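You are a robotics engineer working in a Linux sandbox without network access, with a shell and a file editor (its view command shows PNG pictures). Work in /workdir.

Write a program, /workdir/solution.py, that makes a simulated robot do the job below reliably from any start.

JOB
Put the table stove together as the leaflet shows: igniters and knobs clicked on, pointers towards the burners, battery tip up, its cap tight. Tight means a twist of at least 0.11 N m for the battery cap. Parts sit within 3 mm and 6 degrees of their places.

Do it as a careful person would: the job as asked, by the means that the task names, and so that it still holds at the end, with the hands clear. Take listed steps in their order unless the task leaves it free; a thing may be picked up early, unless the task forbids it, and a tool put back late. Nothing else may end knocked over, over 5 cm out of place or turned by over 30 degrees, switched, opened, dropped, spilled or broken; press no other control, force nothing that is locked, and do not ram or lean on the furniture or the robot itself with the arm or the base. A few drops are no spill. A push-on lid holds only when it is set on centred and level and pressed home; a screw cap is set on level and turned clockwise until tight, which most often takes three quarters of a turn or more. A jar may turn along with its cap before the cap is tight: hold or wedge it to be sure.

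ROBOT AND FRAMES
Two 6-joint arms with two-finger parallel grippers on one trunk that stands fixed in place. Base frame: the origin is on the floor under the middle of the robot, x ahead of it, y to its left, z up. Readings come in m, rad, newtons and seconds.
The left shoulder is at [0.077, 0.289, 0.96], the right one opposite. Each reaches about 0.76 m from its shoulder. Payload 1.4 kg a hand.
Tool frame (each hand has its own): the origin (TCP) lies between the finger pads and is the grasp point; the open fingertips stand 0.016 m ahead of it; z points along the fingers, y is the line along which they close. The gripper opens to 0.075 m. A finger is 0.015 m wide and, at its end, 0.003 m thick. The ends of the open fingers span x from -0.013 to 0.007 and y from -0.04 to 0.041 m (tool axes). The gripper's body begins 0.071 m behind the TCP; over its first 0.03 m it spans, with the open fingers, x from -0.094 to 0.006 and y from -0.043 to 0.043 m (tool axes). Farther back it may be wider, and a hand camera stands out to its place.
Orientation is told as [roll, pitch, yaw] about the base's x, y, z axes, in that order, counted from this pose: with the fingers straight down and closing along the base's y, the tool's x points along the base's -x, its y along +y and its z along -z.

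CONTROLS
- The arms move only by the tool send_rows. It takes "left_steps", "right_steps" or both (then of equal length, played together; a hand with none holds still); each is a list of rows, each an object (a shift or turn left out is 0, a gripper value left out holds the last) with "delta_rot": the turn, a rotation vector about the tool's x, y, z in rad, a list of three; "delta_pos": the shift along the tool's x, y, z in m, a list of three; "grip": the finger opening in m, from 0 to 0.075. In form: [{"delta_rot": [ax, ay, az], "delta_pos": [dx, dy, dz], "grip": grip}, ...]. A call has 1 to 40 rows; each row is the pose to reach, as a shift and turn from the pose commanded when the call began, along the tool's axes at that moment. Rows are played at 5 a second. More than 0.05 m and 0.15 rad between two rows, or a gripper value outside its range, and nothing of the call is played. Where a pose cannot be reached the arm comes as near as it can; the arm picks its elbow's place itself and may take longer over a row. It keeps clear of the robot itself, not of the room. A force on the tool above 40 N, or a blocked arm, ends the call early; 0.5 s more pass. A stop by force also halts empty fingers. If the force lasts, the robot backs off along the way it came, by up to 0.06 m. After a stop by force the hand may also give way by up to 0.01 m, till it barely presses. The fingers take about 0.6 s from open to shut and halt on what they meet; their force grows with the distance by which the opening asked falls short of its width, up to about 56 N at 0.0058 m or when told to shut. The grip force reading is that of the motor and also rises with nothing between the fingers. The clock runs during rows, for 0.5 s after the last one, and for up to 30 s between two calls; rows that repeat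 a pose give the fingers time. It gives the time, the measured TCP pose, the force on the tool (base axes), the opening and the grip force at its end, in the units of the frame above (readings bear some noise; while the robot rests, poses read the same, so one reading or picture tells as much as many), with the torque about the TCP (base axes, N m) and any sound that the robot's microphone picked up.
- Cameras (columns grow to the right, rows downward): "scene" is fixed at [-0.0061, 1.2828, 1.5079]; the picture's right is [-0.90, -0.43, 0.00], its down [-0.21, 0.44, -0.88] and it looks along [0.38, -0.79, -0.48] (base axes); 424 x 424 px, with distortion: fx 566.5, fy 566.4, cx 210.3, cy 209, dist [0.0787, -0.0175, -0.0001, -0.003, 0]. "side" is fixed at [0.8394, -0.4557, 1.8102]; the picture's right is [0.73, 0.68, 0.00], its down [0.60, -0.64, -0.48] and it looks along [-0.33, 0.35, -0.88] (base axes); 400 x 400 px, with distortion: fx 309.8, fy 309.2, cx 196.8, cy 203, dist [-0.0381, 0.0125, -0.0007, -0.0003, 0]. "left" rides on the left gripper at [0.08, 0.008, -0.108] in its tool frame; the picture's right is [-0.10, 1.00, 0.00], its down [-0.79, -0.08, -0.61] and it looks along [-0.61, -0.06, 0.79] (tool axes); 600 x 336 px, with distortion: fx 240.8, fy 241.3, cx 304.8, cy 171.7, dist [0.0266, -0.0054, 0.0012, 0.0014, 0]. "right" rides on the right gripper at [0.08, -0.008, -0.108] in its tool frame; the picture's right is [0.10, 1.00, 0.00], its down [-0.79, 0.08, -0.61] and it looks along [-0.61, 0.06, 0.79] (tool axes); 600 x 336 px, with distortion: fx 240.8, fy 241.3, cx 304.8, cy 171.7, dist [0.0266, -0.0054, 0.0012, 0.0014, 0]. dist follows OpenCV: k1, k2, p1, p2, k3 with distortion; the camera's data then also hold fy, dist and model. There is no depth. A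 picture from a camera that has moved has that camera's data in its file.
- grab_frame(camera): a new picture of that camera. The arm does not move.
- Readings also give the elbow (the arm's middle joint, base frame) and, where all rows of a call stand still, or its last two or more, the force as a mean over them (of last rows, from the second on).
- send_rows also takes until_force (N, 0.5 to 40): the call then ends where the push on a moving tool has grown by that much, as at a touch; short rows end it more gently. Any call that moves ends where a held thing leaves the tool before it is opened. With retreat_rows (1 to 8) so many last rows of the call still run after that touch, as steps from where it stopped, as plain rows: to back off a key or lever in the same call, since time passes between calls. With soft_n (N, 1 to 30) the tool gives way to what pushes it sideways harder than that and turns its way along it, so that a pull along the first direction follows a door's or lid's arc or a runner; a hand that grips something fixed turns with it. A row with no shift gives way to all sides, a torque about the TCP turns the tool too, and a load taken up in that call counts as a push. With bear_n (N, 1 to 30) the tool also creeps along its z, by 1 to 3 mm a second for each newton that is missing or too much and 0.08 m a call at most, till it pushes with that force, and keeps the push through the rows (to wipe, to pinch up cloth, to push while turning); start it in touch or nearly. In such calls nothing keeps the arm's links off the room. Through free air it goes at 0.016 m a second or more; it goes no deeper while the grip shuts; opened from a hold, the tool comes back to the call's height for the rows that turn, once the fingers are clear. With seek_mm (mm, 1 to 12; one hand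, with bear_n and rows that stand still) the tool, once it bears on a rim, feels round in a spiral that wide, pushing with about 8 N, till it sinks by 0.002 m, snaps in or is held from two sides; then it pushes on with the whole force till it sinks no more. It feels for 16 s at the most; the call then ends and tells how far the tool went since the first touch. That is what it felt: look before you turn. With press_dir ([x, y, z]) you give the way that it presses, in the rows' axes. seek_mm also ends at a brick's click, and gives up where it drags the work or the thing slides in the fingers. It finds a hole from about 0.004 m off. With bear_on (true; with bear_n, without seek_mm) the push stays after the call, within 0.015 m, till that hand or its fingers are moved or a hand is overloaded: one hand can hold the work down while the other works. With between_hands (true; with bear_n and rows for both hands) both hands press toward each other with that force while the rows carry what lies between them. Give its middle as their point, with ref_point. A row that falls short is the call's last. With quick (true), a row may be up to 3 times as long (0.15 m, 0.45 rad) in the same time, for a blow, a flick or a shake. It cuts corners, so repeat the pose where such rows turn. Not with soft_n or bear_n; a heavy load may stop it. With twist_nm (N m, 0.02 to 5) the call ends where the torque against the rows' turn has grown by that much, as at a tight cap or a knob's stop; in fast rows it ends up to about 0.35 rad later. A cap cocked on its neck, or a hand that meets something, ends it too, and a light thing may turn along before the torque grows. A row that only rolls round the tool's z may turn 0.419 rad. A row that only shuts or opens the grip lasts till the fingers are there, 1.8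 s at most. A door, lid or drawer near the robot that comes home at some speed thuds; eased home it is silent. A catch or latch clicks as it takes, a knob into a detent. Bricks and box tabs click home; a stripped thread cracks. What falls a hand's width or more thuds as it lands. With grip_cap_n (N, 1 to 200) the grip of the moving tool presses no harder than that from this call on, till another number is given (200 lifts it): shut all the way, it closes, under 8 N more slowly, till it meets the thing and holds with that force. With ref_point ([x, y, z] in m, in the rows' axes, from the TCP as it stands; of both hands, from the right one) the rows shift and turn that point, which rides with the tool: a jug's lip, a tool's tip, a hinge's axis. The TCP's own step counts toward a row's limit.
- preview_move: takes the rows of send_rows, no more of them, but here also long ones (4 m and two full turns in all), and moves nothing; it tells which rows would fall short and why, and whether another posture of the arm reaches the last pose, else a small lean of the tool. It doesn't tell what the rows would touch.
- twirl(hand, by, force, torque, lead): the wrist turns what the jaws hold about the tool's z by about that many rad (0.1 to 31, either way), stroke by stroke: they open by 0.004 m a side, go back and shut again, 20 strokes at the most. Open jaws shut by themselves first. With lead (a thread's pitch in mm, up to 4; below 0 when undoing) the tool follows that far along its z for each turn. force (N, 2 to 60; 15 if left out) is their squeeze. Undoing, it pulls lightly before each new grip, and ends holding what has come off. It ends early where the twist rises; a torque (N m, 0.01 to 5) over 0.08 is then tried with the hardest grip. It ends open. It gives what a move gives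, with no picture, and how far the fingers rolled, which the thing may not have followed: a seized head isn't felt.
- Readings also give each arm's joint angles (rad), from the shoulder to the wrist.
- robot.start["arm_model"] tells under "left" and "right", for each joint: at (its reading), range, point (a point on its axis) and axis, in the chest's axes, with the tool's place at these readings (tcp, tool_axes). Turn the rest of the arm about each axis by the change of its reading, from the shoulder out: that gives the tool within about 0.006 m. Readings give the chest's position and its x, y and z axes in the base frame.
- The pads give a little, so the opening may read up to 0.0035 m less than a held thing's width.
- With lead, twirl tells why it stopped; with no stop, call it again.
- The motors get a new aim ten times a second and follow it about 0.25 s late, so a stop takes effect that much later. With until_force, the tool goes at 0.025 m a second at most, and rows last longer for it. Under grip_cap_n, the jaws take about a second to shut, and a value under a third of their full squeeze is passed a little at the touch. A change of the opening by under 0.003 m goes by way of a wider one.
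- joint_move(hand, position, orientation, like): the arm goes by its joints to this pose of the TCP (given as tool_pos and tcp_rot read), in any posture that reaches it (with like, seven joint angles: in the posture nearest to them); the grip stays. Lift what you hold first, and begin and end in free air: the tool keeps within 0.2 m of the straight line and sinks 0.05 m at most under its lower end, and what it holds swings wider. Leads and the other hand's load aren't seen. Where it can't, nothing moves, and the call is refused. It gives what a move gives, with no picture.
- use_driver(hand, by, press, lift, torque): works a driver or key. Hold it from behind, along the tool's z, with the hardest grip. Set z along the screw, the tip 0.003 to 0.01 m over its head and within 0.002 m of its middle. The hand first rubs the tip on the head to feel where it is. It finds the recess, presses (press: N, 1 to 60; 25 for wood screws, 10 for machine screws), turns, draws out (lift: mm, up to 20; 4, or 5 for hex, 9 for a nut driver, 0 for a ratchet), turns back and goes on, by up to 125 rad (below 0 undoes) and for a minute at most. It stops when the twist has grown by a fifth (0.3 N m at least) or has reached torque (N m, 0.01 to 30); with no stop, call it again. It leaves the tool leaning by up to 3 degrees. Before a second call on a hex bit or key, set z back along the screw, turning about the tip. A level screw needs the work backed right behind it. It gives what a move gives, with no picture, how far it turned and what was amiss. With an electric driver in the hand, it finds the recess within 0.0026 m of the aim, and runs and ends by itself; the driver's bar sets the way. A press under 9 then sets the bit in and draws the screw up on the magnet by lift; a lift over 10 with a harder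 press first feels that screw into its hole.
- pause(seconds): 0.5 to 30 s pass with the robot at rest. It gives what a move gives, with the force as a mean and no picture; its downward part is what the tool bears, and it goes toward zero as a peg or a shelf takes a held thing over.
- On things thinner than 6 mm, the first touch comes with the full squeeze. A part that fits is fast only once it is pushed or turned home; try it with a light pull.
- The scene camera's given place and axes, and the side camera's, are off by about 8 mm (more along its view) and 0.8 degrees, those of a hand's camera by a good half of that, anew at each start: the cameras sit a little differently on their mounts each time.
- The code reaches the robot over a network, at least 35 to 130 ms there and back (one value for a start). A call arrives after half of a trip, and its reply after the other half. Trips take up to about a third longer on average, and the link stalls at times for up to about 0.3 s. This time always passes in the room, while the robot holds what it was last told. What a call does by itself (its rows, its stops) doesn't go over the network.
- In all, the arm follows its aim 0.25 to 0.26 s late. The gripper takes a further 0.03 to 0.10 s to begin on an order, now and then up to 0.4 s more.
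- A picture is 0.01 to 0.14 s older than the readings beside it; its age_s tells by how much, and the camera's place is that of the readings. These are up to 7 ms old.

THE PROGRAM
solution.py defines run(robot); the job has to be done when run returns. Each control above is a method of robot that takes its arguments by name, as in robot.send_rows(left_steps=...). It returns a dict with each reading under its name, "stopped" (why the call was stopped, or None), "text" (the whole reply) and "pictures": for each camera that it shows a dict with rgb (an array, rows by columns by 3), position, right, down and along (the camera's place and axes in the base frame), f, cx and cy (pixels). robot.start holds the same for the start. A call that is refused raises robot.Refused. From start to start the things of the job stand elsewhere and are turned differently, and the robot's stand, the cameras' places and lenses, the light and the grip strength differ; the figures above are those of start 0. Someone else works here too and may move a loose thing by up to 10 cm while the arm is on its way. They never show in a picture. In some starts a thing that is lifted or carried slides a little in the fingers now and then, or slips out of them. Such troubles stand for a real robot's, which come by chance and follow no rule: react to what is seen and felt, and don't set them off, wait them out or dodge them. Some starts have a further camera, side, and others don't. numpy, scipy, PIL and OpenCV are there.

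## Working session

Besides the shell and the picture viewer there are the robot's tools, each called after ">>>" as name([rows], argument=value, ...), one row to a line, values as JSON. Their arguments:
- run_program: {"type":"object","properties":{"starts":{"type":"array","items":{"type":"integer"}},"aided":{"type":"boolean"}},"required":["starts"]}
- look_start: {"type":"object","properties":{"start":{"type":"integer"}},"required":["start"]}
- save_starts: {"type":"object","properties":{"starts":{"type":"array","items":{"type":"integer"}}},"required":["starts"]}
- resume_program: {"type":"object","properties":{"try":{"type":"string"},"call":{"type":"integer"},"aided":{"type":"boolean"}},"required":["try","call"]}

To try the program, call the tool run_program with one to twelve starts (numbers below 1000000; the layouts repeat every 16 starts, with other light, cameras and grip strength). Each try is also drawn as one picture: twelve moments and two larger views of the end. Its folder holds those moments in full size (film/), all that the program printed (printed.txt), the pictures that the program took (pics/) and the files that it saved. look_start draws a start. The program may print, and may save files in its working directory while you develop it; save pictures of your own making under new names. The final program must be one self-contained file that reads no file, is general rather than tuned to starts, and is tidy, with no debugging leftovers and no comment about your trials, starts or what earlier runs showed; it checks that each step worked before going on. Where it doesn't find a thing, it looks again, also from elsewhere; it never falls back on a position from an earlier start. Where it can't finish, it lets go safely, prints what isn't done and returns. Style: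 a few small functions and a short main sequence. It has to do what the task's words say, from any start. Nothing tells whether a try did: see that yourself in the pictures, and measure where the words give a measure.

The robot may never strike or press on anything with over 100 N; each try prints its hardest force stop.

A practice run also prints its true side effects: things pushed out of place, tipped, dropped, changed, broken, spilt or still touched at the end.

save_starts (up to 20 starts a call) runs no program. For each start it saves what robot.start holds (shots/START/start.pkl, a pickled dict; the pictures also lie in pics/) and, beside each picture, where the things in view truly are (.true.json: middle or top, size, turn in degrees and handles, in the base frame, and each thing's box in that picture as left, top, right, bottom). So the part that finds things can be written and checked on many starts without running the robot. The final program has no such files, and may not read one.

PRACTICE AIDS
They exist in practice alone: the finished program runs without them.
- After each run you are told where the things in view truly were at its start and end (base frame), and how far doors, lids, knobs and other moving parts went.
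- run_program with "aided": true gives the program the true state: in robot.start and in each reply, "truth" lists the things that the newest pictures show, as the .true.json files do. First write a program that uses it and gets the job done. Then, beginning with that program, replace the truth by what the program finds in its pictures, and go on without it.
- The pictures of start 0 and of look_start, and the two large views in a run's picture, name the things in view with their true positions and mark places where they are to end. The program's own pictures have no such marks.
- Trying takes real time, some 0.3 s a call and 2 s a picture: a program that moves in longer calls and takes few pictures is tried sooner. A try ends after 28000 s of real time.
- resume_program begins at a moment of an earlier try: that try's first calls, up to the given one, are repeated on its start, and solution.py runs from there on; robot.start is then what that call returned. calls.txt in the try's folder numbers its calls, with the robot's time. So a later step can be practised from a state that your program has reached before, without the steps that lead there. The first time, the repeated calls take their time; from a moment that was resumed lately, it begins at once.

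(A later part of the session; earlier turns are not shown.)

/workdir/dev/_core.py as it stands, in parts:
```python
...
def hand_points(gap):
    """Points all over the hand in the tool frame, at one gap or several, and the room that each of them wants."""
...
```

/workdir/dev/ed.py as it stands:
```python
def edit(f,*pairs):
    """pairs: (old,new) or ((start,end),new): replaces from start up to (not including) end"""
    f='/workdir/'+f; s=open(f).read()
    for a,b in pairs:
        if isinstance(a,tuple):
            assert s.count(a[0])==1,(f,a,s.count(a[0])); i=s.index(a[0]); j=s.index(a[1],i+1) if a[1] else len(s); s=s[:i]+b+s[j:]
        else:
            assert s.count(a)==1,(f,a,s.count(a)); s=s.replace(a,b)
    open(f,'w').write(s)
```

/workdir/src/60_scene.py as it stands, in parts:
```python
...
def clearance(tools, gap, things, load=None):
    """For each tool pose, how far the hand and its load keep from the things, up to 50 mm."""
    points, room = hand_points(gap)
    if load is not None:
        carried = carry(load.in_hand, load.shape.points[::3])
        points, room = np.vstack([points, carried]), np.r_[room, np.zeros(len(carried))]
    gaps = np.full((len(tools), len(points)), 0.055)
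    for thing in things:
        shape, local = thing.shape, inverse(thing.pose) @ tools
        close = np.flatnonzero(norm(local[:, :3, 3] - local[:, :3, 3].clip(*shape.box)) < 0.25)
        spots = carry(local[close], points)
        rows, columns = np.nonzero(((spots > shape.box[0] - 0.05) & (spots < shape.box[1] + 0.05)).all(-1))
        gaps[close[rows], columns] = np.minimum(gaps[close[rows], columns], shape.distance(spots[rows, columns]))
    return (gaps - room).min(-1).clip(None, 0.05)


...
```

```bash
cd /workdir; cat src/50_arm.py; cat dev/run_dev.py; cat dev/t_mem.py; cat dev/p_cam.py
```

```text
# ---------------------------------------------------------------- the arms

class Trouble(Exception):
    """A step did not work out."""


class Chain:
    """An arm's kinematics: a turret, three parallel joints and a two-joint wrist."""
    USED = [0, 1, 3, 4, 5, 6]

    def __init__(self, start, side):
        model, chest = start["arm_model"][side], pose(start["chest position"], np.array(start["chest axes"]).T)
        self.limits, self.zero = np.array(model["range"])[self.USED], np.array(model["at"])[self.USED]
        self.points = carry(chest, model["point"])[self.USED]
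        self.axes = unit(np.array(model["axis"])[self.USED] @ chest[:3, :3].T)
        self.tip = chest @ pose(model["tcp"], Rotation.from_matrix(np.array(model["tool_axes"]).T).as_matrix())
        straight = np.array([0, 0, 0, 0, np.pi / 2, 0])
        self.tip, self.points, self.axes = self.frames(straight)
        self.zero, self.foot = straight, self.points[0]
        point, axis = self.points[5], self.axes[5]
        self.wrist = point + axis * ((self.points[4] - point) @ axis)
        self.links = np.diff(self.flat(np.vstack([self.points[1:4], self.wrist])))
        self.limits[2, 0] = 0.2 - np.angle(self.links[1] / self.links[0])

    @staticmethod
    def flat(v):
        return v[..., 2] + 1j * v[..., 0]

    def frames(self, q):
        """The tool's pose, and a point and the direction of each joint's axis."""
        T, points, axes = np.eye(4), [], []
        for point, axis, angle in zip(self.points, self.axes, q - self.zero):
            points.append(carry(T, point))
            axes.append(T[:3, :3] @ axis)
            T = T @ pose(point, axis * angle) @ pose(-point)
        return T @ self.tip, np.array(points), np.array(axes)

    def tool(self, q):
        """The tool's pose for one set of joint angles, or for a stack of them."""
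        T = np.eye(4)
        for point, axis, angles in zip(self.points, self.axes, (q - self.zero).T):
            T = T @ pose(point) @ turns(axis, angles) @ pose(-point)
        return T @ self.tip

    def joints(self, tools):
        """The joint angles for a stack of tool poses, elbow up."""
        flat, (upper, fore, last), moved = self.flat, self.links, tools @ inverse(self.tip)
        wrist = (moved[:, :3] @ np.r_[self.wrist, 1]) - self.foot
        heading = np.arctan2(wrist[:, 1], wrist[:, 0])
        turned = (turns(UP, -heading) @ moved)[:, :3, :3]
        roll_axis = turned @ self.axes[5]
        swing = np.arcsin(np.clip(roll_axis @ np.cross(self.axes[4], self.axes[5]), -1, 1))
        pitch = np.angle(flat(roll_axis) / flat(self.axes[5]) * -1j) + np.pi / 2
        span = wrist[:, 2] + 1j * norm(wrist[:, :2]) - flat(self.points[1] - self.foot) - last * np.exp(1j * pitch)
        bend = np.arccos(np.clip((abs(span) ** 2 - abs(upper) ** 2 - abs(fore) ** 2) / (2 * abs(upper * fore)), -1, 1))
        elbow = bend - np.angle(fore / upper)
        shoulder = np.angle(span / (upper + fore * np.exp(1j * elbow)))
        rest = (turns(self.axes[4], -swing) @ turns(LEFT, -pitch))[:, :3, :3] @ turned
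        return np.c_[heading * self.axes[0, 2], shoulder, elbow, pitch - shoulder - elbow,
                     swing + np.pi / 2, rotvec(rest) @ self.axes[5]]

    def sag(self, q):
        """How far the joints give under the arm's weight without their readings showing it."""
        tool, points, axes = self.frames(q)
        masses = np.array([(points[1] + points[2]) / 2, (points[2] + points[3]) / 2, *points[4:], carry(tool, [-0.03, 0, -0.1])])
        weights = np.triu(np.ones((6, 5)), -1) * [9.8, 8.8, 3.9, 3.4, 6.9]
        torques = np.einsum("jm,jmi,ji->j", weights, np.cross(UP, masses - points[:, None]), axes)
        return torques * [0, 1.45, -0.5, 10.8, 12.2, 0] * 0.001

    def room(self, q):
        """How far the joint nearest to a limit is from it."""
        return np.minimum(q - self.limits[:, 0], self.limits[:, 1] - q).min(-1)


class Arm:
    """One arm. Its joints stick, and trail their aim by `droop` plus or minus FRICTION.

    `error` separates its readings from its true pose: joint offsets, a step at the foot, a step at the hand,
    and joint offsets that pass as the arm moves. Pictures of the stove keep it up to date.
    """
    PASSING = np.diag([1.2, 1.2, 1.2, 2, 2, 2]) ** 2 * 1e-6
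    UNKNOWN = block_diag(np.eye(6) * 0.03 ** 2, spread([20, 20, 1.5], [0.5, 0.5, 3]), spread(1.4, 0.4), PASSING)
    FASTEST, STIFFNESS = np.repeat([[0.12, 0.2], [80, 20]], 3, axis=1)
    BACKLASH, SLACK, FRICTION, BACK_OFF = 0.001 * np.array([
        [3.6, 1.5, 0.7, 0.6, 2.5, 1.5], [3, 17, 12, 10, 6, 7], [10, 25, 17, 16, 16, 16], [8, -20, -20, 40, 20, 20]])

    def __init__(self, robot, side):
        self.robot, self.side, self.chain = robot, side, Chain(robot.start, side)
        self.error, self.cov, self.sure = np.zeros(24), self.UNKNOWN.copy(), False
        self.droop, self.grey, self.aim, self.sounds, self.failed = np.zeros(6), None, None, "", []
        self.take_in(robot.start)
        self.looked_from = self.q
        self.picture = robot.start["pictures"][side]
        self.mount = true_mount(self.picture, inverse(self.reading) @ camera_pose(self.picture), self.gap)
        self.ease()

    def take_in(self, reply):
        """Takes in the readings; with no aim known, the arm is taken to aim at the pose that it has."""
        turn = Rotation.from_euler("xyz", reply[self.side + "_tcp_rot"]).as_matrix()
        self.reading = pose(reply[self.side + "_tool_pos"], turn) @ FINGERS_DOWN
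        self.aim = self.reading if self.aim is None else self.aim
        read, aimed = self.chain.joints(np.array([self.reading, self.aim]))
        self.q = read + self.chain.sag(read) - self.BACKLASH * np.tanh((aimed - read) / self.SLACK)
        self.gap, self.sounds = reply[self.side + "_finger_gap"], self.sounds + str(reply.get("heard", ""))

    def corrections(self):
        joints, foot, hand, passing = self.error.reshape(4, 6)
        return joints + passing, nudged(np.eye(4), foot, self.chain.foot), pose(*hand.reshape(2, 3))

    def tool_at(self, q):
        joints, foot, wrist = self.corrections()
        return foot @ self.chain.tool(q + joints) @ wrist

    def joints_for(self, tools):
        joints, foot, wrist = self.corrections()
        q = self.chain.joints((inverse(foot) @ tools @ inverse(wrist)).reshape(-1, 4, 4)) - joints
        return q.reshape(*tools.shape[:-2], 6)

    @property
    def tool(self):
        return self.tool_at(self.q)

    def jacobian(self, pivot):
        joints, foot, _ = self.corrections()
        _, points, axes = self.chain.frames(self.q + joints)
        axes = axes @ foot[:3, :3].T
        return np.c_[np.cross(axes, pivot - carry(foot, points)), axes].T

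    def sensitivity(self, pivot):
        """The hand's step about the pivot for a change of each entry of `error`."""
        tool, by_joints = self.tool, self.jacobian(pivot)
        return np.hstack([by_joints, lever(pivot - self.chain.foot), lever(pivot - tool[:3, 3]) @ both_axes(tool), by_joints])

    def doubt(self, pivot):
        H = self.sensitivity(pivot)
        return H @ self.cov @ H.T

    def correct(self, found, pivot):
        """Takes in that something fixed appeared moved by found.step."""
        seen_from, prior = inverse(nudged(np.eye(4), found.step, pivot)) @ self.tool, self.doubt(pivot)
        gain = self.cov @ self.sensitivity(pivot).T @ np.linalg.inv(prior)
        for _ in range(3):
            self.error += gain @ step_between(self.tool, seen_from, pivot)
        self.cov -= gain @ (prior - found.cov) @ gain.T
        self.cov = (self.cov + self.cov.T) / 2

    def send(self, aims, grip=None, **options):
        """Plays the aims, with further rows where two of them lie too far apart; tells why it was stopped, if it was."""
        poses = [self.aim]
        for aim in aims:
            last = poses[-1]
            step = step_between(last, aim, last[:3, 3])
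            count = int(max(norm(step[:3]) / 0.048, norm(step[3:]) / 0.146)) + 1
            poses += [nudged(last, step * (k + 1) / count, last[:3, 3]) for k in range(count)]
        for first in range(1, len(poses), 40):
            shifts = inverse(self.aim) @ poses[first:first + 40]
            rows = [{"delta_pos": T[:3, 3].tolist(), "delta_rot": rotvec(T).tolist(),
                     **({} if grip is None else {"grip": float(np.clip(grip, 0, OPEN))})} for T in shifts]
            reply = self.robot.send_rows(**{self.side + "_steps": rows}, **options)
            stopped = reply["stopped"] or next((reply[key] for key in reply if "out of reach" in key), None)
            self.aim = None if stopped or "bear_n" in options else self.aim @ shifts[-1]
            aim_lost = self.aim is None
            self.take_in(reply)
            if aim_lost:
                self.ease()
            if stopped:
                return stopped

    def ease(self):
        """Sets the aim anew, at rest where the arm is: rows count from it, and a stop or a push leaves it unknown."""
        aim = self.reading
        turn = Rotation.from_matrix((aim @ FINGERS_DOWN)[:3, :3]).as_euler("xyz")
        with contextlib.suppress(self.robot.Refused):
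            reply = self.robot.joint_move(hand=self.side, position=aim[:3, 3].tolist(), orientation=turn.tolist(),
                                          like=np.insert(self.q, 2, 0).tolist())
            self.aim = aim
            self.take_in(reply)

    def aim_for(self, q, motion=np.zeros(6)):
        """The aim that brings the joints to q at the end of this motion."""
        q = q - self.chain.sag(q) + self.droop + self.FRICTION * np.clip(motion / 0.002, -1, 1)
        return self.chain.tool(np.clip(q, self.chain.limits[:, 0], self.chain.limits[:, 1]))

    def aims_along(self, path, stride):
        if self.chain.room(path[-1]) < -0.06:
            raise Trouble("it is out of reach")
        aims = []
        for last, q in itertools.pairwise(path):
            step = step_between(self.chain.tool(last), self.chain.tool(q), self.chain.tool(last)[:3, 3])
            count = int(max(norm(step[:3]) / stride, norm(step[3:]) / 0.135, *(abs(q - last) / self.FASTEST))) + 1
            aims += [self.aim_for(last + (q - last) * (k + 1) / count, q - last) for k in range(count)]
        return aims

    def follow(self, path, grip=None, stride=0.04, **options):
        """Moves through the joint angles of the path."""
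        aims = self.aims_along([self.q, *path], stride)
        return self.send(aims + aims[-1:] * 3, grip, **options)

    def approach(self, goal, grip=None):
        """Comes down to the tool pose slowly and always from the same side, so that the joints trail alike each time."""
        q = self.joints_for(goal)
        aims = self.aims_along([self.q, q + self.BACK_OFF], 0.008) + self.aims_along([q + self.BACK_OFF, q], 0.002)
        stopped = self.send(aims + aims[-1:] * 2, grip)
        if stopped:
            raise Trouble("the arm was stopped: " + stopped)

    def settle(self, goal, within, grip=None):
        """Approaches the tool pose until the arm gets that near to it, learning from each miss."""
        for _ in range(4):
            self.approach(goal, grip)
            self.learn(self.joints_for(goal))
            if norm((self.tool - goal)[:3, 3] * [1, 1, 0.5]) < within * 1.2:
                return

    def rise(self, by, stride=0.008):
        """Goes up by that much; where a load holds the arm down, it learns by how much."""
        goal = raised(self, self.q, self.tool[2, 3] + by)
        for _ in range(2):
            self.follow([goal], stride=stride)
            if self.tool_at(goal)[2, 3] - self.tool[2, 3] < 0.008:
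                return
            self.learn(goal)

    def learn(self, goal):
        self.droop = np.clip(self.droop + 0.7 * np.clip(goal - self.q, -0.04, 0.04), -0.07, 0.07)

    def push(self, q, force):
        """Aims beyond the joint angles q, so that the soft joints press there with the force, as far as they may give."""
        jacobian = self.jacobian(self.tool[:3, 3])
        give = force @ jacobian[:3] / self.STIFFNESS
        give /= max(1, *norm((jacobian @ give).reshape(2, 3)) / [0.125, 0.32])
        return self.send([self.aim_for(q + give)] * 4)

    def relax(self):
        self.send([self.reading] * 3)

    def grip(self, opening):
        self.send([self.aim], opening)

    def downwards(self):
        return (-UP @ self.aim[:3, :3]).tolist()

    def look(self):
        kept = 0.85 * np.exp(-2 * norm(self.q - self.looked_from))
        fade = np.r_[np.ones(18), np.full(6, kept)]
        self.error, self.cov, self.looked_from = self.error * fade, self.cov * np.outer(fade, fade), self.q
        self.cov[18:, 18:] += (1 - kept ** 2) * self.PASSING
        self.picture = self.robot.grab_frame(camera=self.side)["pictures"][self.side]
        return self.view()

    def view(self, gap=None):
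        """The last picture, from where the camera is now taken to be."""
        view = View(self.picture, self.tool @ self.mount, self.grey)
        mask_hand(view, self.tool, self.gap if gap is None else gap)
        return view


import pickle,os,time,json,traceback
def snapshot(w):
    return dict(arms=[{k:v for k,v in vars(a).items() if k!='robot' and k!='chain'} for a in w.arms],stove=w.stove.pose,mat=w.mat.pose,
        **{g:[{**{k:v for k,v in vars(p).items() if k not in('kind','shape')},'name':p.kind.name,'detail':p.shape is not p.kind.shape} for p in getattr(w,g)] for g in('loose','fitted')})
def restore(robot,s):
    K={k.name:k for k in LEAFLET}; w=Work.__new__(Work); w.arms=[]; w.rng=np.random.default_rng(s["calls"]); w.ruled_out=[]
    for d in s['arms']:
        a=Arm.__new__(Arm); a.chain=Chain(s['start'],d['side']); vars(a).update(d); a.robot=robot; w.arms.append(a)
    w.stove=SimpleNamespace(shape=STOVE,pose=s['stove']); T=s['mat']; w.mat=placed(MAT,T); w.furniture=[w.mat,placed(TABLE,T),placed(BOARD,T@BOARD_POSE)]
    for g in('loose','fitted'):
        setattr(w,g,[])
        for d in s[g]: p=Part(K[d['name']],None,None); vars(p).update(d); p.home=g=='fitted'; p.shape=KNOB_IN_DETAIL if d.get('detail') else p.shape; getattr(w,g).append(p)
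    return w
def instrument(robot):
    out=open('trace.txt','w',buffering=1); f=lambda v,k=1e3:' '.join('%.1f'%x for x in np.ravel(v)*k)
    def say(*a): print(robot.calls(),*a,file=out)
    robot.say=say
    def wrap(cls,name,after,before=None):
        if not hasattr(cls,name): return
        g=getattr(cls,name)
        def h(*a,**kw):
            b=before(*a,**kw) if before else None
            try: r=g(*a,**kw)
            except Trouble as e: say('TROUBLE',name,e); raise
            after(r,b,*a,**kw); return r
        setattr(cls,name,h)
    def sent(r,b,arm,aims,grip=None,**o):
        R=[x for x in robot.log[b:] if x[0]=='send_rows'][-1][2]; went=[v for k,v in R.items() if 'first touch' in k]
        if o or r or R.get('heard'): say('  send',{k:v for k,v in o.items() if k!='press_dir'} or '','t%.0f'%R['time'],'F',f(R[arm.side+'_ft_force'],1),'Mz %.2f'%R[arm.side+'_moment'][2],(r or '')[:100],R.get('heard',''),went and 'went '+f(went))
    wrap(Arm,'send',sent,lambda *a,**k:len(robot.log))
    wrap(Arm,'push',lambda r,b,arm,q,F:say('  push',f(F,1),'F',f(robot.log[-1][2].get(arm.side+'_ft_force',0),1),'moved',f((arm.tool-b)[:3,3]),arm.sounds),lambda arm,q,F:arm.tool_at(q))
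    wrap(Arm,'ease',lambda r,b,arm:norm(arm.reading[:3,3]-b)>0.002 and say('  ease',f(arm.reading[:3,3]-b)),lambda arm:arm.reading[:3,3])
    wrap(Arm,'approach',lambda r,b,arm,goal,*a,**k:say('  appr',f(step_between(goal,arm.tool,goal[:3,3])[:3]),'|',f(step_between(goal,arm.tool,goal[:3,3])[3:],1/DEG)))
    wrap(Arm,'correct',lambda r,b,arm,found,p:say('  stove %.2f len %d sur %.1f'%(found.support,found.length,found.surprise),'step',f(found.step[:3])))
    def viewed(r,b,w,arm,load=None): robot.note('look',arm.side,r.camera,arm.tool,arm.gap,arm.grey,[(getattr(getattr(t,'kind',None),'name','stove'),t.pose) for t in w.hiding()],load and load.kind.name)
    wrap(Work,'look',viewed)
    def matched(n):
        def m(r,b,w,arm,part,*a,**k):
            x=''
            if n=='load':
                S=min((w.stove.pose@s for s in part.kind.seats),key=lambda S:norm(S[:3,3]-part.pose[:3,3])); x='at '+f(part.pose[:3,3]-S[:3,3])+' tilt %.1f gap %.1f'%(tilt_of(part.pose)/DEG,arm.gap*1e3)+(' SLID' if part.taken is not b else '')+('' if arm.sure else ' UNSURE')+(' yaw %.1f'%(wrapped(yaw_of(part.pose)-yaw_of(S),2*np.pi/part.kind.folds)/DEG) if part.kind.folds else '')
            say('  '+n,'%.2f sur %.1f'%(r.support,r.surprise),'step',f(r.step[:3]),x)
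            robot.note('look',arm.side,arm.tool@arm.mount,arm.tool,arm.gap,arm.grey,[(part.kind.name,part.pose)],n)
        return m
    wrap(Work,'recheck',matched('recheck')); wrap(Work,'measure_load',matched('load'),lambda w,arm,p:p.taken)
    wrap(Work,'inspect',lambda r,b,w,arm,p,*a:say(' inspect',r,'%.2f'%p.score,'moved',f(p.middle-b),'at',f(p.pose[:3,3]),'tilt %.0f'%(tilt_of(p.pose)/DEG)),lambda w,arm,p,*a:p.middle)
    wrap(Work,'search',lambda r,b,w,k,v:say(' search',len(v),r,r and '%.2f '%w.loose[-1].score+f(w.loose[-1].middle)))
    wrap(Work,'pick',lambda r,b,w,arm,p,g:say(' picked',arm.side,'z %.1f pitch %.0f gap %.1f'%(p.pose[2,3]*1e3,np.degrees(np.arctan2(g[2,0],-g[2,2])),arm.gap*1e3)))
    for n in('place','find','fit_part','go','tighten'): wrap(Work,n,lambda *a,**k:0)
    wrap(Part,'take_in',lambda r,b,p,found,slack:setattr(robot,'last',(p,found)))
    wrap(Work,'sits',lambda r,b,w,arm,p,T:say(' sits',r,*(() if p.kind.clicks else ('%.2f'%robot.last[1].support,f(robot.last[0].pose[:3,3]-T[:3,3]),'tilt %.1f'%(tilt_of(robot.last[0].pose)/DEG),'yaw %.1f'%(wrapped(yaw_of(robot.last[0].pose)-yaw_of(T))/DEG)))))
    wrap(Work,'thread_left',lambda r,b,w,arm,p:say('  thread',f(r),arm.side))
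    wrap(Work,'plan',lambda r,b,w,p,T:say('  plan',r.arm.side,'%.1f'%r.cost,r.last))
    wrap(Work,'take_stock',lambda r,b,w:say('stock',len(w.loose),' '.join('%s:%.2f'%(p.kind.name[0]+p.kind.name.split()[-1][:4],p.score) for p in w.loose),'mat',f(w.mat.pose[:2,3])))
def run(robot):
    cfg=json.load(open('/workdir/dev/cfg.json')); cfg.update(cfg.get(os.getcwd().split('start')[-1],{})); robot=Logged(robot); instrument(robot); exec(open('/workdir/dev/'+cfg['patch']).read() if cfg.get('patch') else '',globals())
    try:
        if cfg.get('resume'):
            s=pickle.load(open('/workdir/runs/%s/cp%02d.pkl'%tuple(cfg['resume']),'rb')); robot.base=s['calls']; robot.log.append(('base',s['calls'],{},0)); w=restore(robot,s); start=s['start']; first=cfg['resume'][1]
        else: w=Work(robot); w.take_stock(); start=robot.start; first=0
        for k,(kind,seat) in enumerate([(kind,seat) for kind in LEAFLET for seat in kind.seats]+[(BATTERY_CAP,None)]):
            if k<first or k not in cfg.get('only',range(99)): continue
            pickle.dump({**snapshot(w),'start':start,'calls':robot.calls()},open('cp%02d.pkl'%k,'wb'))
            if k>=cfg.get('stop',99) or robot.calls()>cfg.get('most',1250): break
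            robot.cap=robot.calls()+cfg.get('cap',260); robot.say('==',k,kind.name,'cpu %.0f'%time.process_time())
            try: w.fit_part(kind,seat) if k<18 else w.fitted[-1].kind is BATTERY_CAP and w.tighten()
            except Trouble as e: robot.say('FAILED',k,e)
            except Cap: robot.say('FAILED',k,'cap'); robot.cap=1e9; [a.grip(OPEN) for a in w.arms]
            except Exception: robot.say(traceback.format_exc()[-700:])
        robot.cap=1e9; globals().get('experiment',lambda w,r:0)(w,robot); w.withdraw(); robot.say('END cpu %.0f'%time.process_time())
    finally: robot.save()
from t_cov import *
import resource
rss=lambda:resource.getrusage(resource.RUSAGE_SELF).ru_maxrss//1024
w,D=fake_work('018_start1063'); w.loose=[]; a=rss(); t=time.time(); P=find_parts([k for k in LEAFLET for _ in k.seats],D.views,w.hiding(),w.possible); print(len(D.views),a,rss(),len(P),'%.0fs'%(time.time()-t))
for n in('igniter','battery'):
    w.loose=P; p=[p for p in P if p.kind.name==n][0]; p.pose=lifted(p.pose,-.003)@pose(UP*.009,LEFT*1.57); t=time.time()
    try: w.plan(p,w.stove.pose@p.kind.seats[0])
    except Trouble: pass
    print(rss(),'%.0fs'%(time.time()-t))
def experiment(w,robot):
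    arm=w.arms[1]; place=carry(w.mat.pose,[0.1,-0.36,0.]); away=place-arm.chain.foot
    for pitch in (55,68,80):
        T=tool_facing([np.arctan2(away[1],away[0])],[pitch*DEG])[0]; T[:3,3]=place
        low=lambda T:carry(T,lattice((66, 92, 2), (-20, 20, 2), (-132, -98, 2)))[:,2].min()-MAT_Z
        T=lifted(T,-low(T)); arm.droop=np.zeros(6)
        try:
            w.go(arm,arm.joints_for(lifted(T,0.04)),0.02); arm.settle(lifted(T,0.02),0.002)
            for h in np.arange(0.012,-0.03,-0.004):
                s=arm.follow([arm.joints_for(lifted(T,h))],stride=0.002)
                robot.say('cam',pitch,'want %.0f got %.1f tcp %.1f'%(h*1e3,low(arm.tool)*1e3,(arm.tool[2,3]-MAT_Z)*1e3),np.round(robot.log[-1][2]['right_ft_force'],1),s)
                if s or low(arm.tool)-h>0.012: break
            arm.rise(0.05)
        except Trouble as e: robot.say('cam',e)
```

```bash
cd /workdir; cat src/30_vision.py src/35_finding.py
```

```text
# ---------------------------------------------------------------- fitting shapes to pictures

def camera_pose(picture):
    axes = np.array([picture["right"], picture["down"], picture["along"]]).T
    return pose(picture["position"], Rotation.from_matrix(axes).as_matrix())


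def gradients(image, blur=0.8):
    x = np.arange(-3, 4)
    bell = np.exp(-0.5 * (x / blur) ** 2)
    slope, bell = x * bell / (x * x * bell).sum(), bell / bell.sum()
    return cv2.sepFilter2D(image, cv2.CV_32F, slope, bell), cv2.sepFilter2D(image, cv2.CV_32F, bell, slope)


def edge_field(gx, gy, soft=4.0):
    """The edges' directions as cosine and sine of twice their angle, near unit length for a clear edge."""
    power = (gx * gx + gy * gy).sum(-1) + soft ** 2
    return (gx * gx - gy * gy).sum(-1) / power, 2 * (gx * gy).sum(-1) / power


class View:
    """A picture, the pose of its camera, the colour of grey in it, and the pixels that the hand leaves free."""

    def __init__(self, picture, camera, grey=None):
        self.lens, self.rgb, self.camera, self.grey = picture, picture["rgb"], camera, grey
        self.free = np.zeros(self.rgb.shape[:2], np.uint8)
        self.free[4:-3, 3:-3] = 1
        self.colours = None

    @property
    def eye(self):
        return self.camera[:3, 3]

    def pixel(self, points):
        lens, local = self.lens, (points - self.eye) @ self.camera[:3, :3]
        depth = np.maximum(local[..., 2], 0.005)
        x, y = local[..., 0] / depth, local[..., 1] / depth
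        k1, k2, p1, p2 = lens["dist"][:4]
        r2 = np.minimum(x * x + y * y, 3)
        bulge = 1 + k1 * r2 + k2 * r2 * r2
        return np.stack([lens["f"] * (x * bulge + 2 * p1 * x * y + p2 * (r2 + 2 * x * x)) + lens["cx"],
                         lens["fy"] * (y * bulge + p1 * (r2 + 2 * y * y) + 2 * p2 * x * y) + lens["cy"]], -1)

    def at(self, image, pixels):
        u, v = (pixels[..., 0] + 0.5).astype(int), (pixels[..., 1] + 0.5).astype(int)
        return image[np.clip(v, 0, image.shape[0] - 1), np.clip(u, 0, image.shape[1] - 1)]

    def shows(self, points):
        return (self.at(self.free, self.pixel(points)) > 0) & ((points - self.eye) @ self.camera[:3, 2] > 0.02)

    @functools.lru_cache(6)
    def slopes(self):
        return gradients(self.rgb)

    @functools.lru_cache(6)
    def fields(self):
        """The directions of all edges, and those from dark to light."""
        gx, gy = (g.sum(-1) for g in self.slopes())
        length = np.sqrt(gx * gx + gy * gy + 20 ** 2)
        return cv2.GaussianBlur(np.dstack([*edge_field(*self.slopes()), gx / length, gy / length]) * self.free[..., None], (0, 0), 1.2)

    def edges_near(self, pixels, normals, dark, reach):
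        """Offsets and weights of the three clearest edges along each normal."""
        offsets = np.arange(-reach, reach + 0.01, 0.5)
        grid = (pixels[:, None] + offsets[:, None] * normals[:, None]).astype(np.float32)
        gx, gy = (cv2.remap(g, grid, None, cv2.INTER_CUBIC, borderMode=cv2.BORDER_REPLICATE) for g in self.slopes())
        nx, ny = normals.T[..., None, None].astype(np.float32)
        across, along = gx * nx + gy * ny, norm(gy * nx - gx * ny)
        across = np.where(dark[:, None], across.sum(-1) / 3 ** 0.5, norm(across))
        before, here, after = across[:, :-2], across[:, 1:-1], across[:, 2:]
        peaks = np.where((here >= before) & (here > after), np.maximum(here - 1.3 * along[:, 1:-1], 0), 0)
        places = offsets[1:-1] + 0.25 * (before - after) / np.minimum(before - 2 * here + after, -1e-6)
        best = np.argsort(-peaks, 1)[:, :3]
        peaks = np.take_along_axis(peaks, best, 1)
        return np.take_along_axis(places, best, 1), peaks ** 2 / (peaks ** 2 + 9) * np.sqrt(peaks / (peaks[:, :1] + 1e-6))

    def rough_match(self, pixels, normals, dark):
        """How well each set of pixels lies on edges that run across the normals."""
        nx, ny = normals.T
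        wanted = np.c_[~dark * (nx * nx - ny * ny), ~dark * 2 * nx * ny, dark * nx, dark * ny]
        return np.einsum("snk,nk->s", self.at(self.fields(), pixels), wanted.astype(np.float32))


def edges_in(view, things, others=(), motion=np.eye(4)):
    """The edge points of the things that the view shows, once they have moved by `motion`."""
    moved = [(thing.shape, motion @ thing.pose) for thing in things]
    found = []
    for shape, T in moved:
        points, steps, outward = shape.edges(carry(inverse(T), view.eye))
        found.append(np.c_[carry(T, points), steps @ T[:3, :3].T, outward @ T[:3, :3].T, np.full(len(points), shape.dark)])
    found = np.vstack(found)
    found = found[view.shows(found[:, :3])]
    for shape, T in moved + [(thing.shape, thing.pose) for thing in others]:
        back = inverse(T)
        found = found[~shape.hides(carry(back, found[:, :3]), carry(back, view.eye))]
    back = inverse(motion)
    return SimpleNamespace(points=carry(back, found[:, :3]), steps=found[:, 3:6] @ back[:3, :3].T,
                           outward=found[:, 6:9] @ back[:3, :3].T, dark=found[:, 9] > 0)


def projected(view, edges, step, pivot):
    """Pixels, normals and lengths of the edge points after the step, and how a further step moves the pixels."""
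    motion = nudged(np.eye(4), step, pivot)
    points = carry(motion, edges.points)
    shifts = np.stack([0 * points, 0.01 * edges.steps @ motion[:3, :3].T, 1e-5 * edges.outward @ motion[:3, :3].T,
                       *(1e-5 * axis + 0 * points for axis in np.eye(3))])
    pixels = view.pixel(points + shifts)
    along, outward, by_shift = pixels[1] - pixels[0], pixels[2] - pixels[0], (pixels[3:] - pixels[0]).transpose(1, 2, 0) / 1e-5
    normals = unit(along[:, ::-1] * [-1, 1])
    normals *= np.where((normals * outward).sum(1) < 0, -1, 1)[:, None]
    by_turn = np.cross((points - pivot - step[:3])[:, None], by_shift)
    return pixels[0], normals, 100 * norm(along), np.concatenate([by_shift, by_turn], -1)


def refine(view, edges, pivot, cov, step, scales):
    """Draws the edge points to the picture's edges; cov holds the step near zero.

    Blur lets outlines look a little fatter or thinner, so a seventh unknown moves all of them outwards.
    """
    prior, step = np.linalg.inv(block_diag(cov + 1e-12 * np.eye(6), 0.35 ** 2)), np.r_[step, 0]
    for scale in scales:
        pixels, normals, lengths, moves = projected(view, edges, step[:6], pivot)
        slopes = np.c_[np.einsum("nk,nki->ni", normals, moves), np.ones(len(pixels))]
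        offsets, weights = view.edges_near(pixels + step[6] * normals, normals, edges.dark, max(2.5 * scale, 2.5))
        trust, change = np.minimum(lengths / 3, 1)[:, None] / max(scale, 2) ** 2, np.zeros(7)
        for _ in range(4):
            pull = weights * np.exp(-0.5 * ((offsets - (slopes @ change)[:, None]) / scale) ** 2)
            pull *= trust / (pull.sum(1, keepdims=True) + 0.15)
            information = (slopes.T * pull.sum(1)) @ slopes + prior
            change = np.linalg.solve(information, slopes.T @ (pull * offsets).sum(1) - prior @ step)
        step = step + change
    met = (weights * np.exp(-0.5 * ((offsets - (slopes @ change)[:, None]) / 0.7) ** 2)).max(1)
    return SimpleNamespace(step=step[:6], cov=np.linalg.inv(information)[:6, :6], support=met @ lengths / lengths.sum(),
                           length=lengths.sum(), surprise=np.sqrt(step @ prior @ step))


def rough_steps(view, edges, pivot, start, cov, count):
    """The most promising among many steps drawn from cov round the start."""
    some = slice(None, None, 1 + len(edges.points) // 150)
    pixels, normals, _, moves = (a[some] for a in projected(view, edges, start, pivot))
    steps = np.random.default_rng(0).multivariate_normal(np.zeros(6), cov, 300 * count, method="eigh")
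    shifts = (steps @ moves.reshape(-1, 6).T).astype(np.float32).reshape(len(steps), -1, 2)
    scores = view.rough_match(pixels.astype(np.float32) + shifts, normals, edges.dark[some])
    return start + steps[np.argsort(-scores)[:count]]


def fit(view, things, pivot, cov, others=(), tries=4, start=np.zeros(6), search=None):
    """The step about the pivot that lays the things on the picture's edges, and the share of them that is met."""
    nothing = SimpleNamespace(step=np.zeros(6), cov=cov, support=0.0, length=0.0, surprise=0.0)
    edges = edges_in(view, things, others, nudged(np.eye(4), start, pivot))
    if len(edges.points) < 12:
        return nothing
    starts = [start, *(rough_steps(view, edges, pivot, start, cov if search is None else search, tries) if tries else ())]
    best = max((refine(view, edges, pivot, cov, step, (2.5, 1.5, 1.0)) for step in starts),
               key=lambda found: found.support - 0.004 * found.surprise ** 2)
    edges = edges_in(view, things, others, nudged(np.eye(4), best.step, pivot))
    return refine(view, edges, pivot, cov, best.step, (1.5, 1.0, 0.7, 0.5)) if len(edges.points) >= 12 else nothing


class Plane:
    """A view laid flat on a level plane over the table. Its weights fade with distance, and are zero where it is hidden."""
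    CELL = 2 * MM
    X, Y = np.arange(0.1, 0.9, CELL), np.arange(-0.8, 0.8, CELL)

    def __init__(self, view, height, stove=None):
        rows, columns = abs(self.X - view.eye[0]) < 0.42, abs(self.Y - view.eye[1]) < 0.42
        x, y, self.cells = self.X[rows], self.Y[columns], np.ix_(rows, columns)
        self.points = np.dstack([*np.meshgrid(x, y, indexing="ij"), np.full((len(x), len(y)), height)]).astype(np.float32)
        self.pixels, free = view.pixel(self.points).astype(np.float32), view.free.copy()
        if stove and height < PLATE_Z:
            outline = view.pixel(carry(stove.pose, lattice((-110, 110, 6), (-190, 190, 9), ((height - PLATE_Z) / MM, 0, 2))))
            cv2.fillConvexPoly(free, cv2.convexHull(outline.astype(np.int32)), 0)
        self.free = np.float32(view.shows(self.points) * view.at(free, self.pixels))
        self.weights = self.free * np.float32(np.exp(-(norm(self.points - view.eye) / 0.3) ** 2) * 2.7)
        self.rgb = self.laid(view.rgb)
        self.field = [f * self.free for f in edge_field(*gradients(self.rgb))]

    def laid(self, image):
        return cv2.remap(image, self.pixels, None, cv2.INTER_LINEAR, borderMode=cv2.BORDER_REPLICATE)

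    def grid(self, radius):
        reach = int(radius / self.CELL) + 3
        return np.mgrid[-reach:reach + 1, -reach:reach + 1].astype(np.float32) * self.CELL

    def circles(self, radius):
        """For each place, how much of a circle round it runs along edges."""
        down, across = self.grid(radius)
        ring = np.exp(-0.5 * ((np.hypot(down, across) - radius) / (1.5 * MM)) ** 2)
        twice = 2 * np.arctan2(down, across)
        votes = sum(cv2.filter2D(f, -1, ring * g(twice)) for f, g in zip(self.field, (np.cos, np.sin)))
        return votes / ring.sum()

    def mean(self, image, inner, outer):
        """For each place, the image's mean over a ring round it."""
        radius = np.hypot(*self.grid(outer))
        ring = ((radius >= inner) & (radius <= outer)).astype(np.float32)
        return cv2.filter2D(image * self.free, -1, ring / ring.sum())

    def peaks(self, score, count, apart):
        size = int(apart / self.CELL) | 1
        rows, columns = np.nonzero(score >= cv2.dilate(score, np.ones((size, size))).clip(1e-3))
        best = np.argsort(-score[rows, columns])[:count]
        return [(score[i, j], self.points[i, j].astype(float)) for i, j in zip(rows[best], columns[best])]


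# ---------------------------------------------------------------- finding parts

def ramp(x, zero, one):
    return np.clip((x - zero) / (one - zero), 0, 1)


def mat_colour(view, stove):
    """The colour of the grey mat, as the plate's cream shows it."""
    points = carry(stove.pose, lattice((-100, 100, 12), (-180, 180, 20), (0, 0, 1)))
    return np.percentile(view.at(view.rgb, view.pixel(points[view.shows(points)])), 65, axis=0) / [1.62, 1.56, 1.41]


def colours_of(view):
    """How much each pixel is of each colour, from 0 to 255."""
    if view.colours is None:
        r, g, b = np.moveaxis(view.rgb / view.grey.astype(np.float32), -1, 0)
        light = (r + g + b) / 3
        red, yellow = (r - g) / (light + 0.05), (g - b) / (light + 0.05)
        plain = ramp(np.hypot(red, yellow), 0.26, 0.14)
        spot = (view.rgb + np.float32(1)) / (cv2.medianBlur(view.rgb, 55) + np.float32(1))
        whitish = ramp(light, 0.55, 0.85) * ramp(np.hypot(red, yellow), 0.32, 0.18)
        white = whitish * ramp(spot[..., 2], 1.05, 1.25)
        shares = {
            "dark": ramp(light, 0.75, 0.45) * ramp(np.hypot(red, yellow), 0.45, 0.25),
            "grey": ramp(light, 0.35, 0.55) * plain,
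            "white": white,
            "white on cream": np.maximum(white, whitish * ramp(spot[..., 2] / spot[..., 0], 1.03, 1.09)),
            "wood": ramp(red + yellow, 0.15, 0.3),
            "red": ramp(red, 0.3, 0.55) * ramp(yellow, 0.28, 0.15),
            "orange": ramp(red, 0.45, 0.65) * ramp(yellow, 0.15, 0.28),
            "brass": ramp(yellow, 0.33, 0.48) * ramp(red, 0.6, 0.45) * ramp(red, -0.05, 0.05),
            "green": ramp(yellow - red, 0.1, 0.3) * ramp(red, 0.08, -0.04)}
        view.colours = {colour: np.uint8(255 * share) for colour, share in shares.items()}
    return view.colours


def paint_in(view, colour, height):
    return colours_of(view)["white on cream" if colour == "white" and height > PLATE_Z - 0.01 else colour]


class Part:
    """A part, its pose, and the doubt about that as the covariance of a step about its middle.

    Shadows spoil colours, so a part that was seen before is granted at least the likeness `familiar`.
    """

    def __init__(self, kind, T, cov, shape=None, familiar=0):
        self.kind, self.shape, self.pose, self.cov = kind, shape or kind.shape, T, cov
        self.familiar, self.home, self.troubles = familiar, False, 0

    @property
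    def middle(self):
        return carry(self.pose, UP * self.shape.top / 2)

    @property
    def lying(self):
        return tilt_of(self.pose) > 50 * DEG

    def shown(self, view, others):
        """The share of the part that the view shows."""
        points = carry(self.pose, self.shape.points[::5])
        return visible(view, points, others).mean()

    def painted(self, view, T, others):
        """How well the colours agree with the part at this pose."""
        shares, ring = [], turns(UP, np.arange(24) * np.pi / 12)[:, :3, 0]
        for colour, inner, outer, z in self.kind.paint:
            points = carry(T, (ring * np.resize(np.linspace(inner, outer, 5), 24)[:, None] + UP * z) * MM)
            points = points[visible(view, points, [placed(self.shape, T), *others])]
            if len(points):
                shares.append(view.at(paint_in(view, colour, T[2, 3]), view.pixel(points)).mean() / 255)
        return np.mean(shares) if shares else 0.0

    def has_ends(self, view, T):
        """How clearly the colour changes at the ends of a lying part, which tells it from a stretch of some long edge."""
        axis = carry(T, np.outer([-0.35, -0.2, 0.2, 0.35, 0.5, 0.65, 1.15, 1.3], UP * self.shape.top))
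        below, foot, head, above = np.log1p(view.at(view.rgb, view.pixel(axis)).reshape(4, 2, 3).mean(1))
        return ramp(abs(below - foot).max() + abs(head - above).max(), 0.15, 0.45)

    def has_pin(self, view, T):
        """How clearly a speck shows at the tip, as the igniter's metal pin does."""
        tip, size = carry(T, UP * 0.0235), view.lens["f"] * MM / norm(view.eye - T[:3, 3])
        patch = cv2.getRectSubPix(view.rgb, (41, 41), tuple(view.pixel(tip).clip(0, view.rgb.shape[1::-1])))
        light = cv2.GaussianBlur(np.log1p(patch.mean(-1, dtype=np.float32)), (0, 0), 0.4 * size)
        dip = cv2.morphologyEx(light, cv2.MORPH_BLACKHAT, cv2.getStructuringElement(cv2.MORPH_ELLIPSE, (int(4.5 * size) | 1,) * 2))
        near = view.pixel(tip + lattice(*[(-1.5, 1.5, 3)] * 3)) - view.pixel(tip) + 20
        return ramp(view.at(dip - cv2.GaussianBlur(dip, (0, 0), 3 * size), near).max(), 0.02, 0.12)

    def doubtful(self, things):
        """A mark against a part that is sunk in the stove or the furniture, or that may be a piece of the leaflet's print."""
        points = carry(self.pose, self.shape.points[::7])
        gaps = {thing.shape: thing.shape.distance(carry(inverse(thing.pose), points)).min() for thing in things if not isinstance(thing, Part)}
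        return 0.2 * ramp(min(gaps.values()), -0.006, -0.012) + 0.12 * (gaps.get(BOARD, 1) < 0.015)

    def match(self, view, others, slack, tries=2):
        """Fits the part to a view whose own place is in doubt by `slack`; the score tells how well that went."""
        found = fit(view, [self], self.middle, self.cov + slack, others, tries)
        T = nudged(self.pose, found.step, self.middle)
        likeness = ramp(self.painted(view, T, others), 0.05, 0.6) * (self.has_ends(view, T) if self.lying else 1)
        found.score = found.support * max(likeness, self.familiar)
        if self.kind is IGNITER:
            found.score *= 0.5 + 0.6 * self.has_pin(view, T)
        return found

    def take_in(self, found, slack):
        prior = self.cov + slack
        gain = self.cov @ np.linalg.inv(prior)
        self.pose = nudged(self.pose, gain @ found.step, self.middle)
        self.cov = self.cov - gain @ (prior - found.cov) @ gain.T


def in_sight(eye, points, things):
    """Whether none of the things stands between the eye and each point."""
    clear = np.ones(len(points), bool)
    for thing in things:
        back = inverse(thing.pose)
        clear &= ~thing.shape.hides(carry(back, points), carry(back, eye))
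    return clear


def visible(view, points, things):
    return view.shows(points) & in_sight(view.eye, points, things)


def stove_guesses(view):
    """Poses of the stove that put its two burner seats on circles in the picture."""
    plane, apart = Plane(view, PLATE_Z + SEAT_TOP * MM), 2 * SIDE_Y * MM
    large, small = (plane.peaks(plane.circles(r), 7, 0.04) for r in STOVE.discs[[0, 4], 1])
    pairs = sorted(((s + t, a, b) for s, a in large for t, b in small if abs(norm(a - b) - apart) < 0.035), key=lambda pair: -pair[0])
    return [pose(view.eye + ((a + b) / 2 - view.eye) * apart / norm(a - b), UP * np.arctan2(b[0] - a[0], a[1] - b[1]))
            @ pose(np.array([-SEAT_X, 0, -SEAT_TOP]) * MM) for _, a, b in pairs[:4]]


def stove_sighting(view):
    """The stove's pose as it appears in the view, or None."""
    for seen in stove_guesses(view):
        for needed in (0.15, 0.25, 0.6):
            pivot = carry(seen, [SEAT_X * MM, 0, 0])
            found = fit(view, [placed(STOVE, seen)], pivot, spread([3, 3, 5], [3, 3.5, 1.2]), tries=12)
            seen = nudged(seen, found.step, pivot)
            if found.support < needed:
                break
        else:
            return seen
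    return None


def mat_under(stove, views):
    """The mat, laid round the stove so that the table's wood begins at its edges."""
    maps = np.zeros((len(Plane.X), len(Plane.Y), 2), np.float32)
    for view in views:
        plane = Plane(view, MAT_Z, stove)
        maps[plane.cells] += np.dstack([plane.laid(colours_of(view)["wood"]) / 255 * plane.weights, plane.weights])

    def best_shift(T, axis):
        half, other = MAT.bars[0, 1, [axis, 1 - axis]] / MM
        spans = ((-half - 110, half + 110, int(half) + 111), (-other, other, 120))
        cells = (carry(T, lattice(*spans[::1 - 2 * axis], (0, 0, 1)))[:, 1::-1] - [Plane.Y[0], Plane.X[0]]) / Plane.CELL
        shape = (spans[1 - axis][2], spans[axis][2], 2)
        wood, weight = cv2.remap(maps, np.float32(cells).reshape(shape), None, cv2.INTER_LINEAR).sum(axis).T
        rise = np.convolve(wood / (weight + 1), [1, 1, 1, 1, 0, -1, -1, -1, -1], "same")
        scores = rise[int(half):] - rise[:-int(half)]
        return scores.max(), (np.argmax(scores) - 55) * 2 * MM

    options = []
    for yaw in np.arange(-8, 8.1, 0.2) * DEG:
        T = pose([*stove.pose[:2, 3], MAT_Z], UP * yaw) @ pose(-0.02 * AHEAD)
        (along, x), (across, y) = best_shift(T, 0), best_shift(T, 1)
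        options.append((2 * along + across, T @ pose([x, y, 0])))
    return placed(MAT, max(options, key=lambda option: option[0])[1])


def likely_places(view, kinds, level, possible):
    """For each kind, where the view looks like such a part standing at about that level, and how much."""
    plane, places = Plane(view, level + 0.012), {}
    for kind in kinds:
        colour, inner, outer, z = kind.paint[0]
        inner, outer, around = (0, 5, 15) if kind.slender else (inner, outer, outer + 5)
        share = plane.laid(paint_in(view, colour, level)) / np.float32(255)
        score = plane.mean(share, inner * MM, outer * MM)
        if colour != "grey":
            score -= plane.mean(share, around * MM, (around + 5) * MM) * (2 if kind.slender else 1)
        if not kind.slender:
            score *= ramp(plane.circles(kind.shape.discs[0, 1]), -0.05, 0.6)
        height = level + z * MM
        peaks = [(value, view.eye + (place - view.eye) * (height - view.eye[2]) / (place[2] - view.eye[2]))
                 for value, place in plane.peaks(score, 20 * len(kind.seats), 0.02) if value > 0.1]
        places[kind] = [(value, place) for value, place in peaks if possible(kind, place)][:5 * len(kind.seats)]
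    return places


def guesses_at(place, kind, view):
    """The ways in which a part of this kind may stand, lean over the mat's edge or lie, with its paint at the place."""
    ray, z = (place - view.eye) / (place - view.eye)[2], kind.paint[0][3] * MM
    leans = [(0, 0)] + [(0.3, way) for way in np.arange(4) * np.pi / 2 if kind.folds != 4]
    if kind.slender:
        leans = [(0, 0)] + [(lean, way) for lean, ways in ((np.pi / 2, 12), (0.8, 6)) for way in np.arange(ways) * 2 * np.pi / ways]
    for (lean, way), yaw in itertools.product(leans, (0, 30, 60) if kind.folds == 4 else (0,)):
        turn, lying = pose(turn=UP * way) @ pose(turn=LEFT * lean) @ pose(turn=UP * (yaw * DEG - way)), lean > 1
        cov = spread([2.5, 2.5, 1], [8, 8, 12 if kind.slender else 1] if lean else [3, 3, 10 if kind.folds == 4 else 1])
        cov[:3, :3] += np.outer(ray, ray) * (5 * MM) ** 2
        cov[:3, :3] += np.outer(turn[:3, 2], turn[:3, 2]) * (lying * 5 * MM) ** 2
        paint_at = place + ray * (kind.shape.radius - z if lying else 0)
        yield Part(kind, pose(paint_at) @ turn @ pose(-UP * (0.42 * kind.shape.top if lying else z)), cov)


def best_pose(guesses, views, others, slack):
    """The guess that the views, in their order, bear out best, improved by them."""
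    for part in guesses:
        part.scores, part.score = [], 0
    for view, kept in zip(views, (5, 3, 2, 1, 1)):
        for part in guesses:
            found = part.match(view, others, slack, 1 if len(guesses) > 5 else 2)
            part.scores.append(found.score - 0.004 * found.surprise ** 2)
            if found.score > 0.25:
                part.take_in(found, slack)
            counted = sorted(part.scores)[len(part.scores) // 4:]
            part.score = sum(counted) / max(len(counted) + 0.3, 1.7) - 0.04 * (tilt_of(part.pose) > 8 * DEG)
            part.score -= part.doubtful(others)
        guesses = sorted(guesses, key=lambda part: -part.score)[:kept]
    return guesses[0]


def overlap(part, place, radius=0):
    local = carry(inverse(part.pose), place)
    return norm(local - UP * local[2].clip(0, part.shape.top)) < max(part.shape.radius + 0.003, radius, 0.012)


def candidates(kind, views, places, things, slack, tried):
    """Parts of this kind at the places on which the views agree most, other than those in `tried`, to which they are added."""
    def open_to(view, place):
        return norm(view.eye - place) < 0.52 and visible(view, place[None], things)[0]

    known = [thing for thing in things if isinstance(thing, Part) and (not thing.home or thing.kind.paint[0][0] == kind.paint[0][0])]
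    votes = [(value, place, view) for view, found in zip(views, places) for value, place in found[kind]
             if open_to(view, place) and not any(overlap(part, place) for part in known)]
    ranked, parts = [], []
    for value, place, view in votes:
        showing = [other for other in views if open_to(other, place)]
        agreeing = sum(max([v for v, p, by in votes if by is other and norm(p - place) < 0.018], default=0) for other in showing)
        ranked.append((agreeing / (len(showing) + 1) + 0.3 * value - 0.3 * norm(view.eye - place), place, view, showing))
    for _, place, view, showing in sorted(ranked, key=lambda entry: -entry[0]):
        if len(parts) < 3 * len(kind.seats) and all(norm(place - other) > max(kind.shape.radius / 2, 0.018) for other in tried):
            tried.append(place)
            guesses = list(guesses_at(place, kind, view))
            shares = {other: guesses[0].shown(other, things) for other in showing}
            showing = [other for other in showing if other is view or shares[other] > 0.6]
            showing.sort(key=lambda other: norm(other.eye - place) - 0.1 * (other is view) - shares[other])
            parts.append(best_pose(guesses, showing, things, slack))
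    return [part for part in parts if not any(overlap(other, part.middle) for other in known)]


def find_parts(kinds, views, things, possible, level=LEVELS[0]):
    """The most convincing parts that fit side by side at possible places; `kinds` names each kind as often as it is wanted."""
    places, tried = [likely_places(view, set(kinds), level, possible) for view in views], {kind: [] for kind in kinds}
    wanted, parts, chosen = list(kinds), [], []
    for needed in (0.5, 0.35, 0.2):
        for kind in dict.fromkeys(wanted):
            parts += candidates(kind, views, places, things + chosen, spread(2, 0.5), tried[kind])
        for part in sorted(parts, key=lambda part: -part.score):
            if part.score > needed and part.kind in wanted and not any(overlap(other, part.middle, part.shape.radius) for other in chosen):
                chosen.append(part)
                wanted.remove(part.kind)
    return chosen
```

```bash
cd /workdir; python - <<'E'
import sys; sys.path.insert(0,'dev')
from ed import edit
edit('src/60_scene.py',('''    points, room = hand_points(gap)
    if load is not None:''','''    if len(tools) > 150:
        return np.concatenate([clearance(some, gap, things, load) for some in np.array_split(tools, len(tools) // 150 + 1)])
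    points, room = hand_points(gap)
    if load is not None:'''))
E
python dev/build.py dev/logw.py dev/run_dev.py; cd dev; time python t_mem.py; cat logw.py
```

```text
30 111 241 18 47s
415 22s
415 15s
class Cap(BaseException): pass
class Logged:
    """development only: records every call"""
    def __init__(s,robot):
        s._r=robot; s.base=0; s.cap=1e9; s.n=0; s.start=robot.start; s.Refused=robot.Refused; s.log=[('start',{},s._pack(robot.start),time.time())]
    def _pack(s,r):
        r=dict(r); r['pictures']={c:{**p,'rgb':cv2.imencode('.jpg',p['rgb'],[cv2.IMWRITE_JPEG_QUALITY,97,cv2.IMWRITE_JPEG_SAMPLING_FACTOR,cv2.IMWRITE_JPEG_SAMPLING_FACTOR_444])[1]} for c,p in r.get('pictures',{}).items()}
        return r
    def __getattr__(s,n):
        f=getattr(s._r,n)
        def g(**kw):
            if n=='grab_frame' and s.calls()>s.cap: s.cap=1e9; raise Cap
            r=f(**kw); s.n+=1; s.log.append((n,kw,s._pack(r),time.time())); return r
        return g
    def calls(s): return s.base+s.n
    def note(s,*a): s.log.append(('note',a,{},time.time()))
    def save(s): pickle.dump(s.log,open('log.pkl','wb'))
real	1m25.149s
user	1m19.930s
sys	0m2.985s
```

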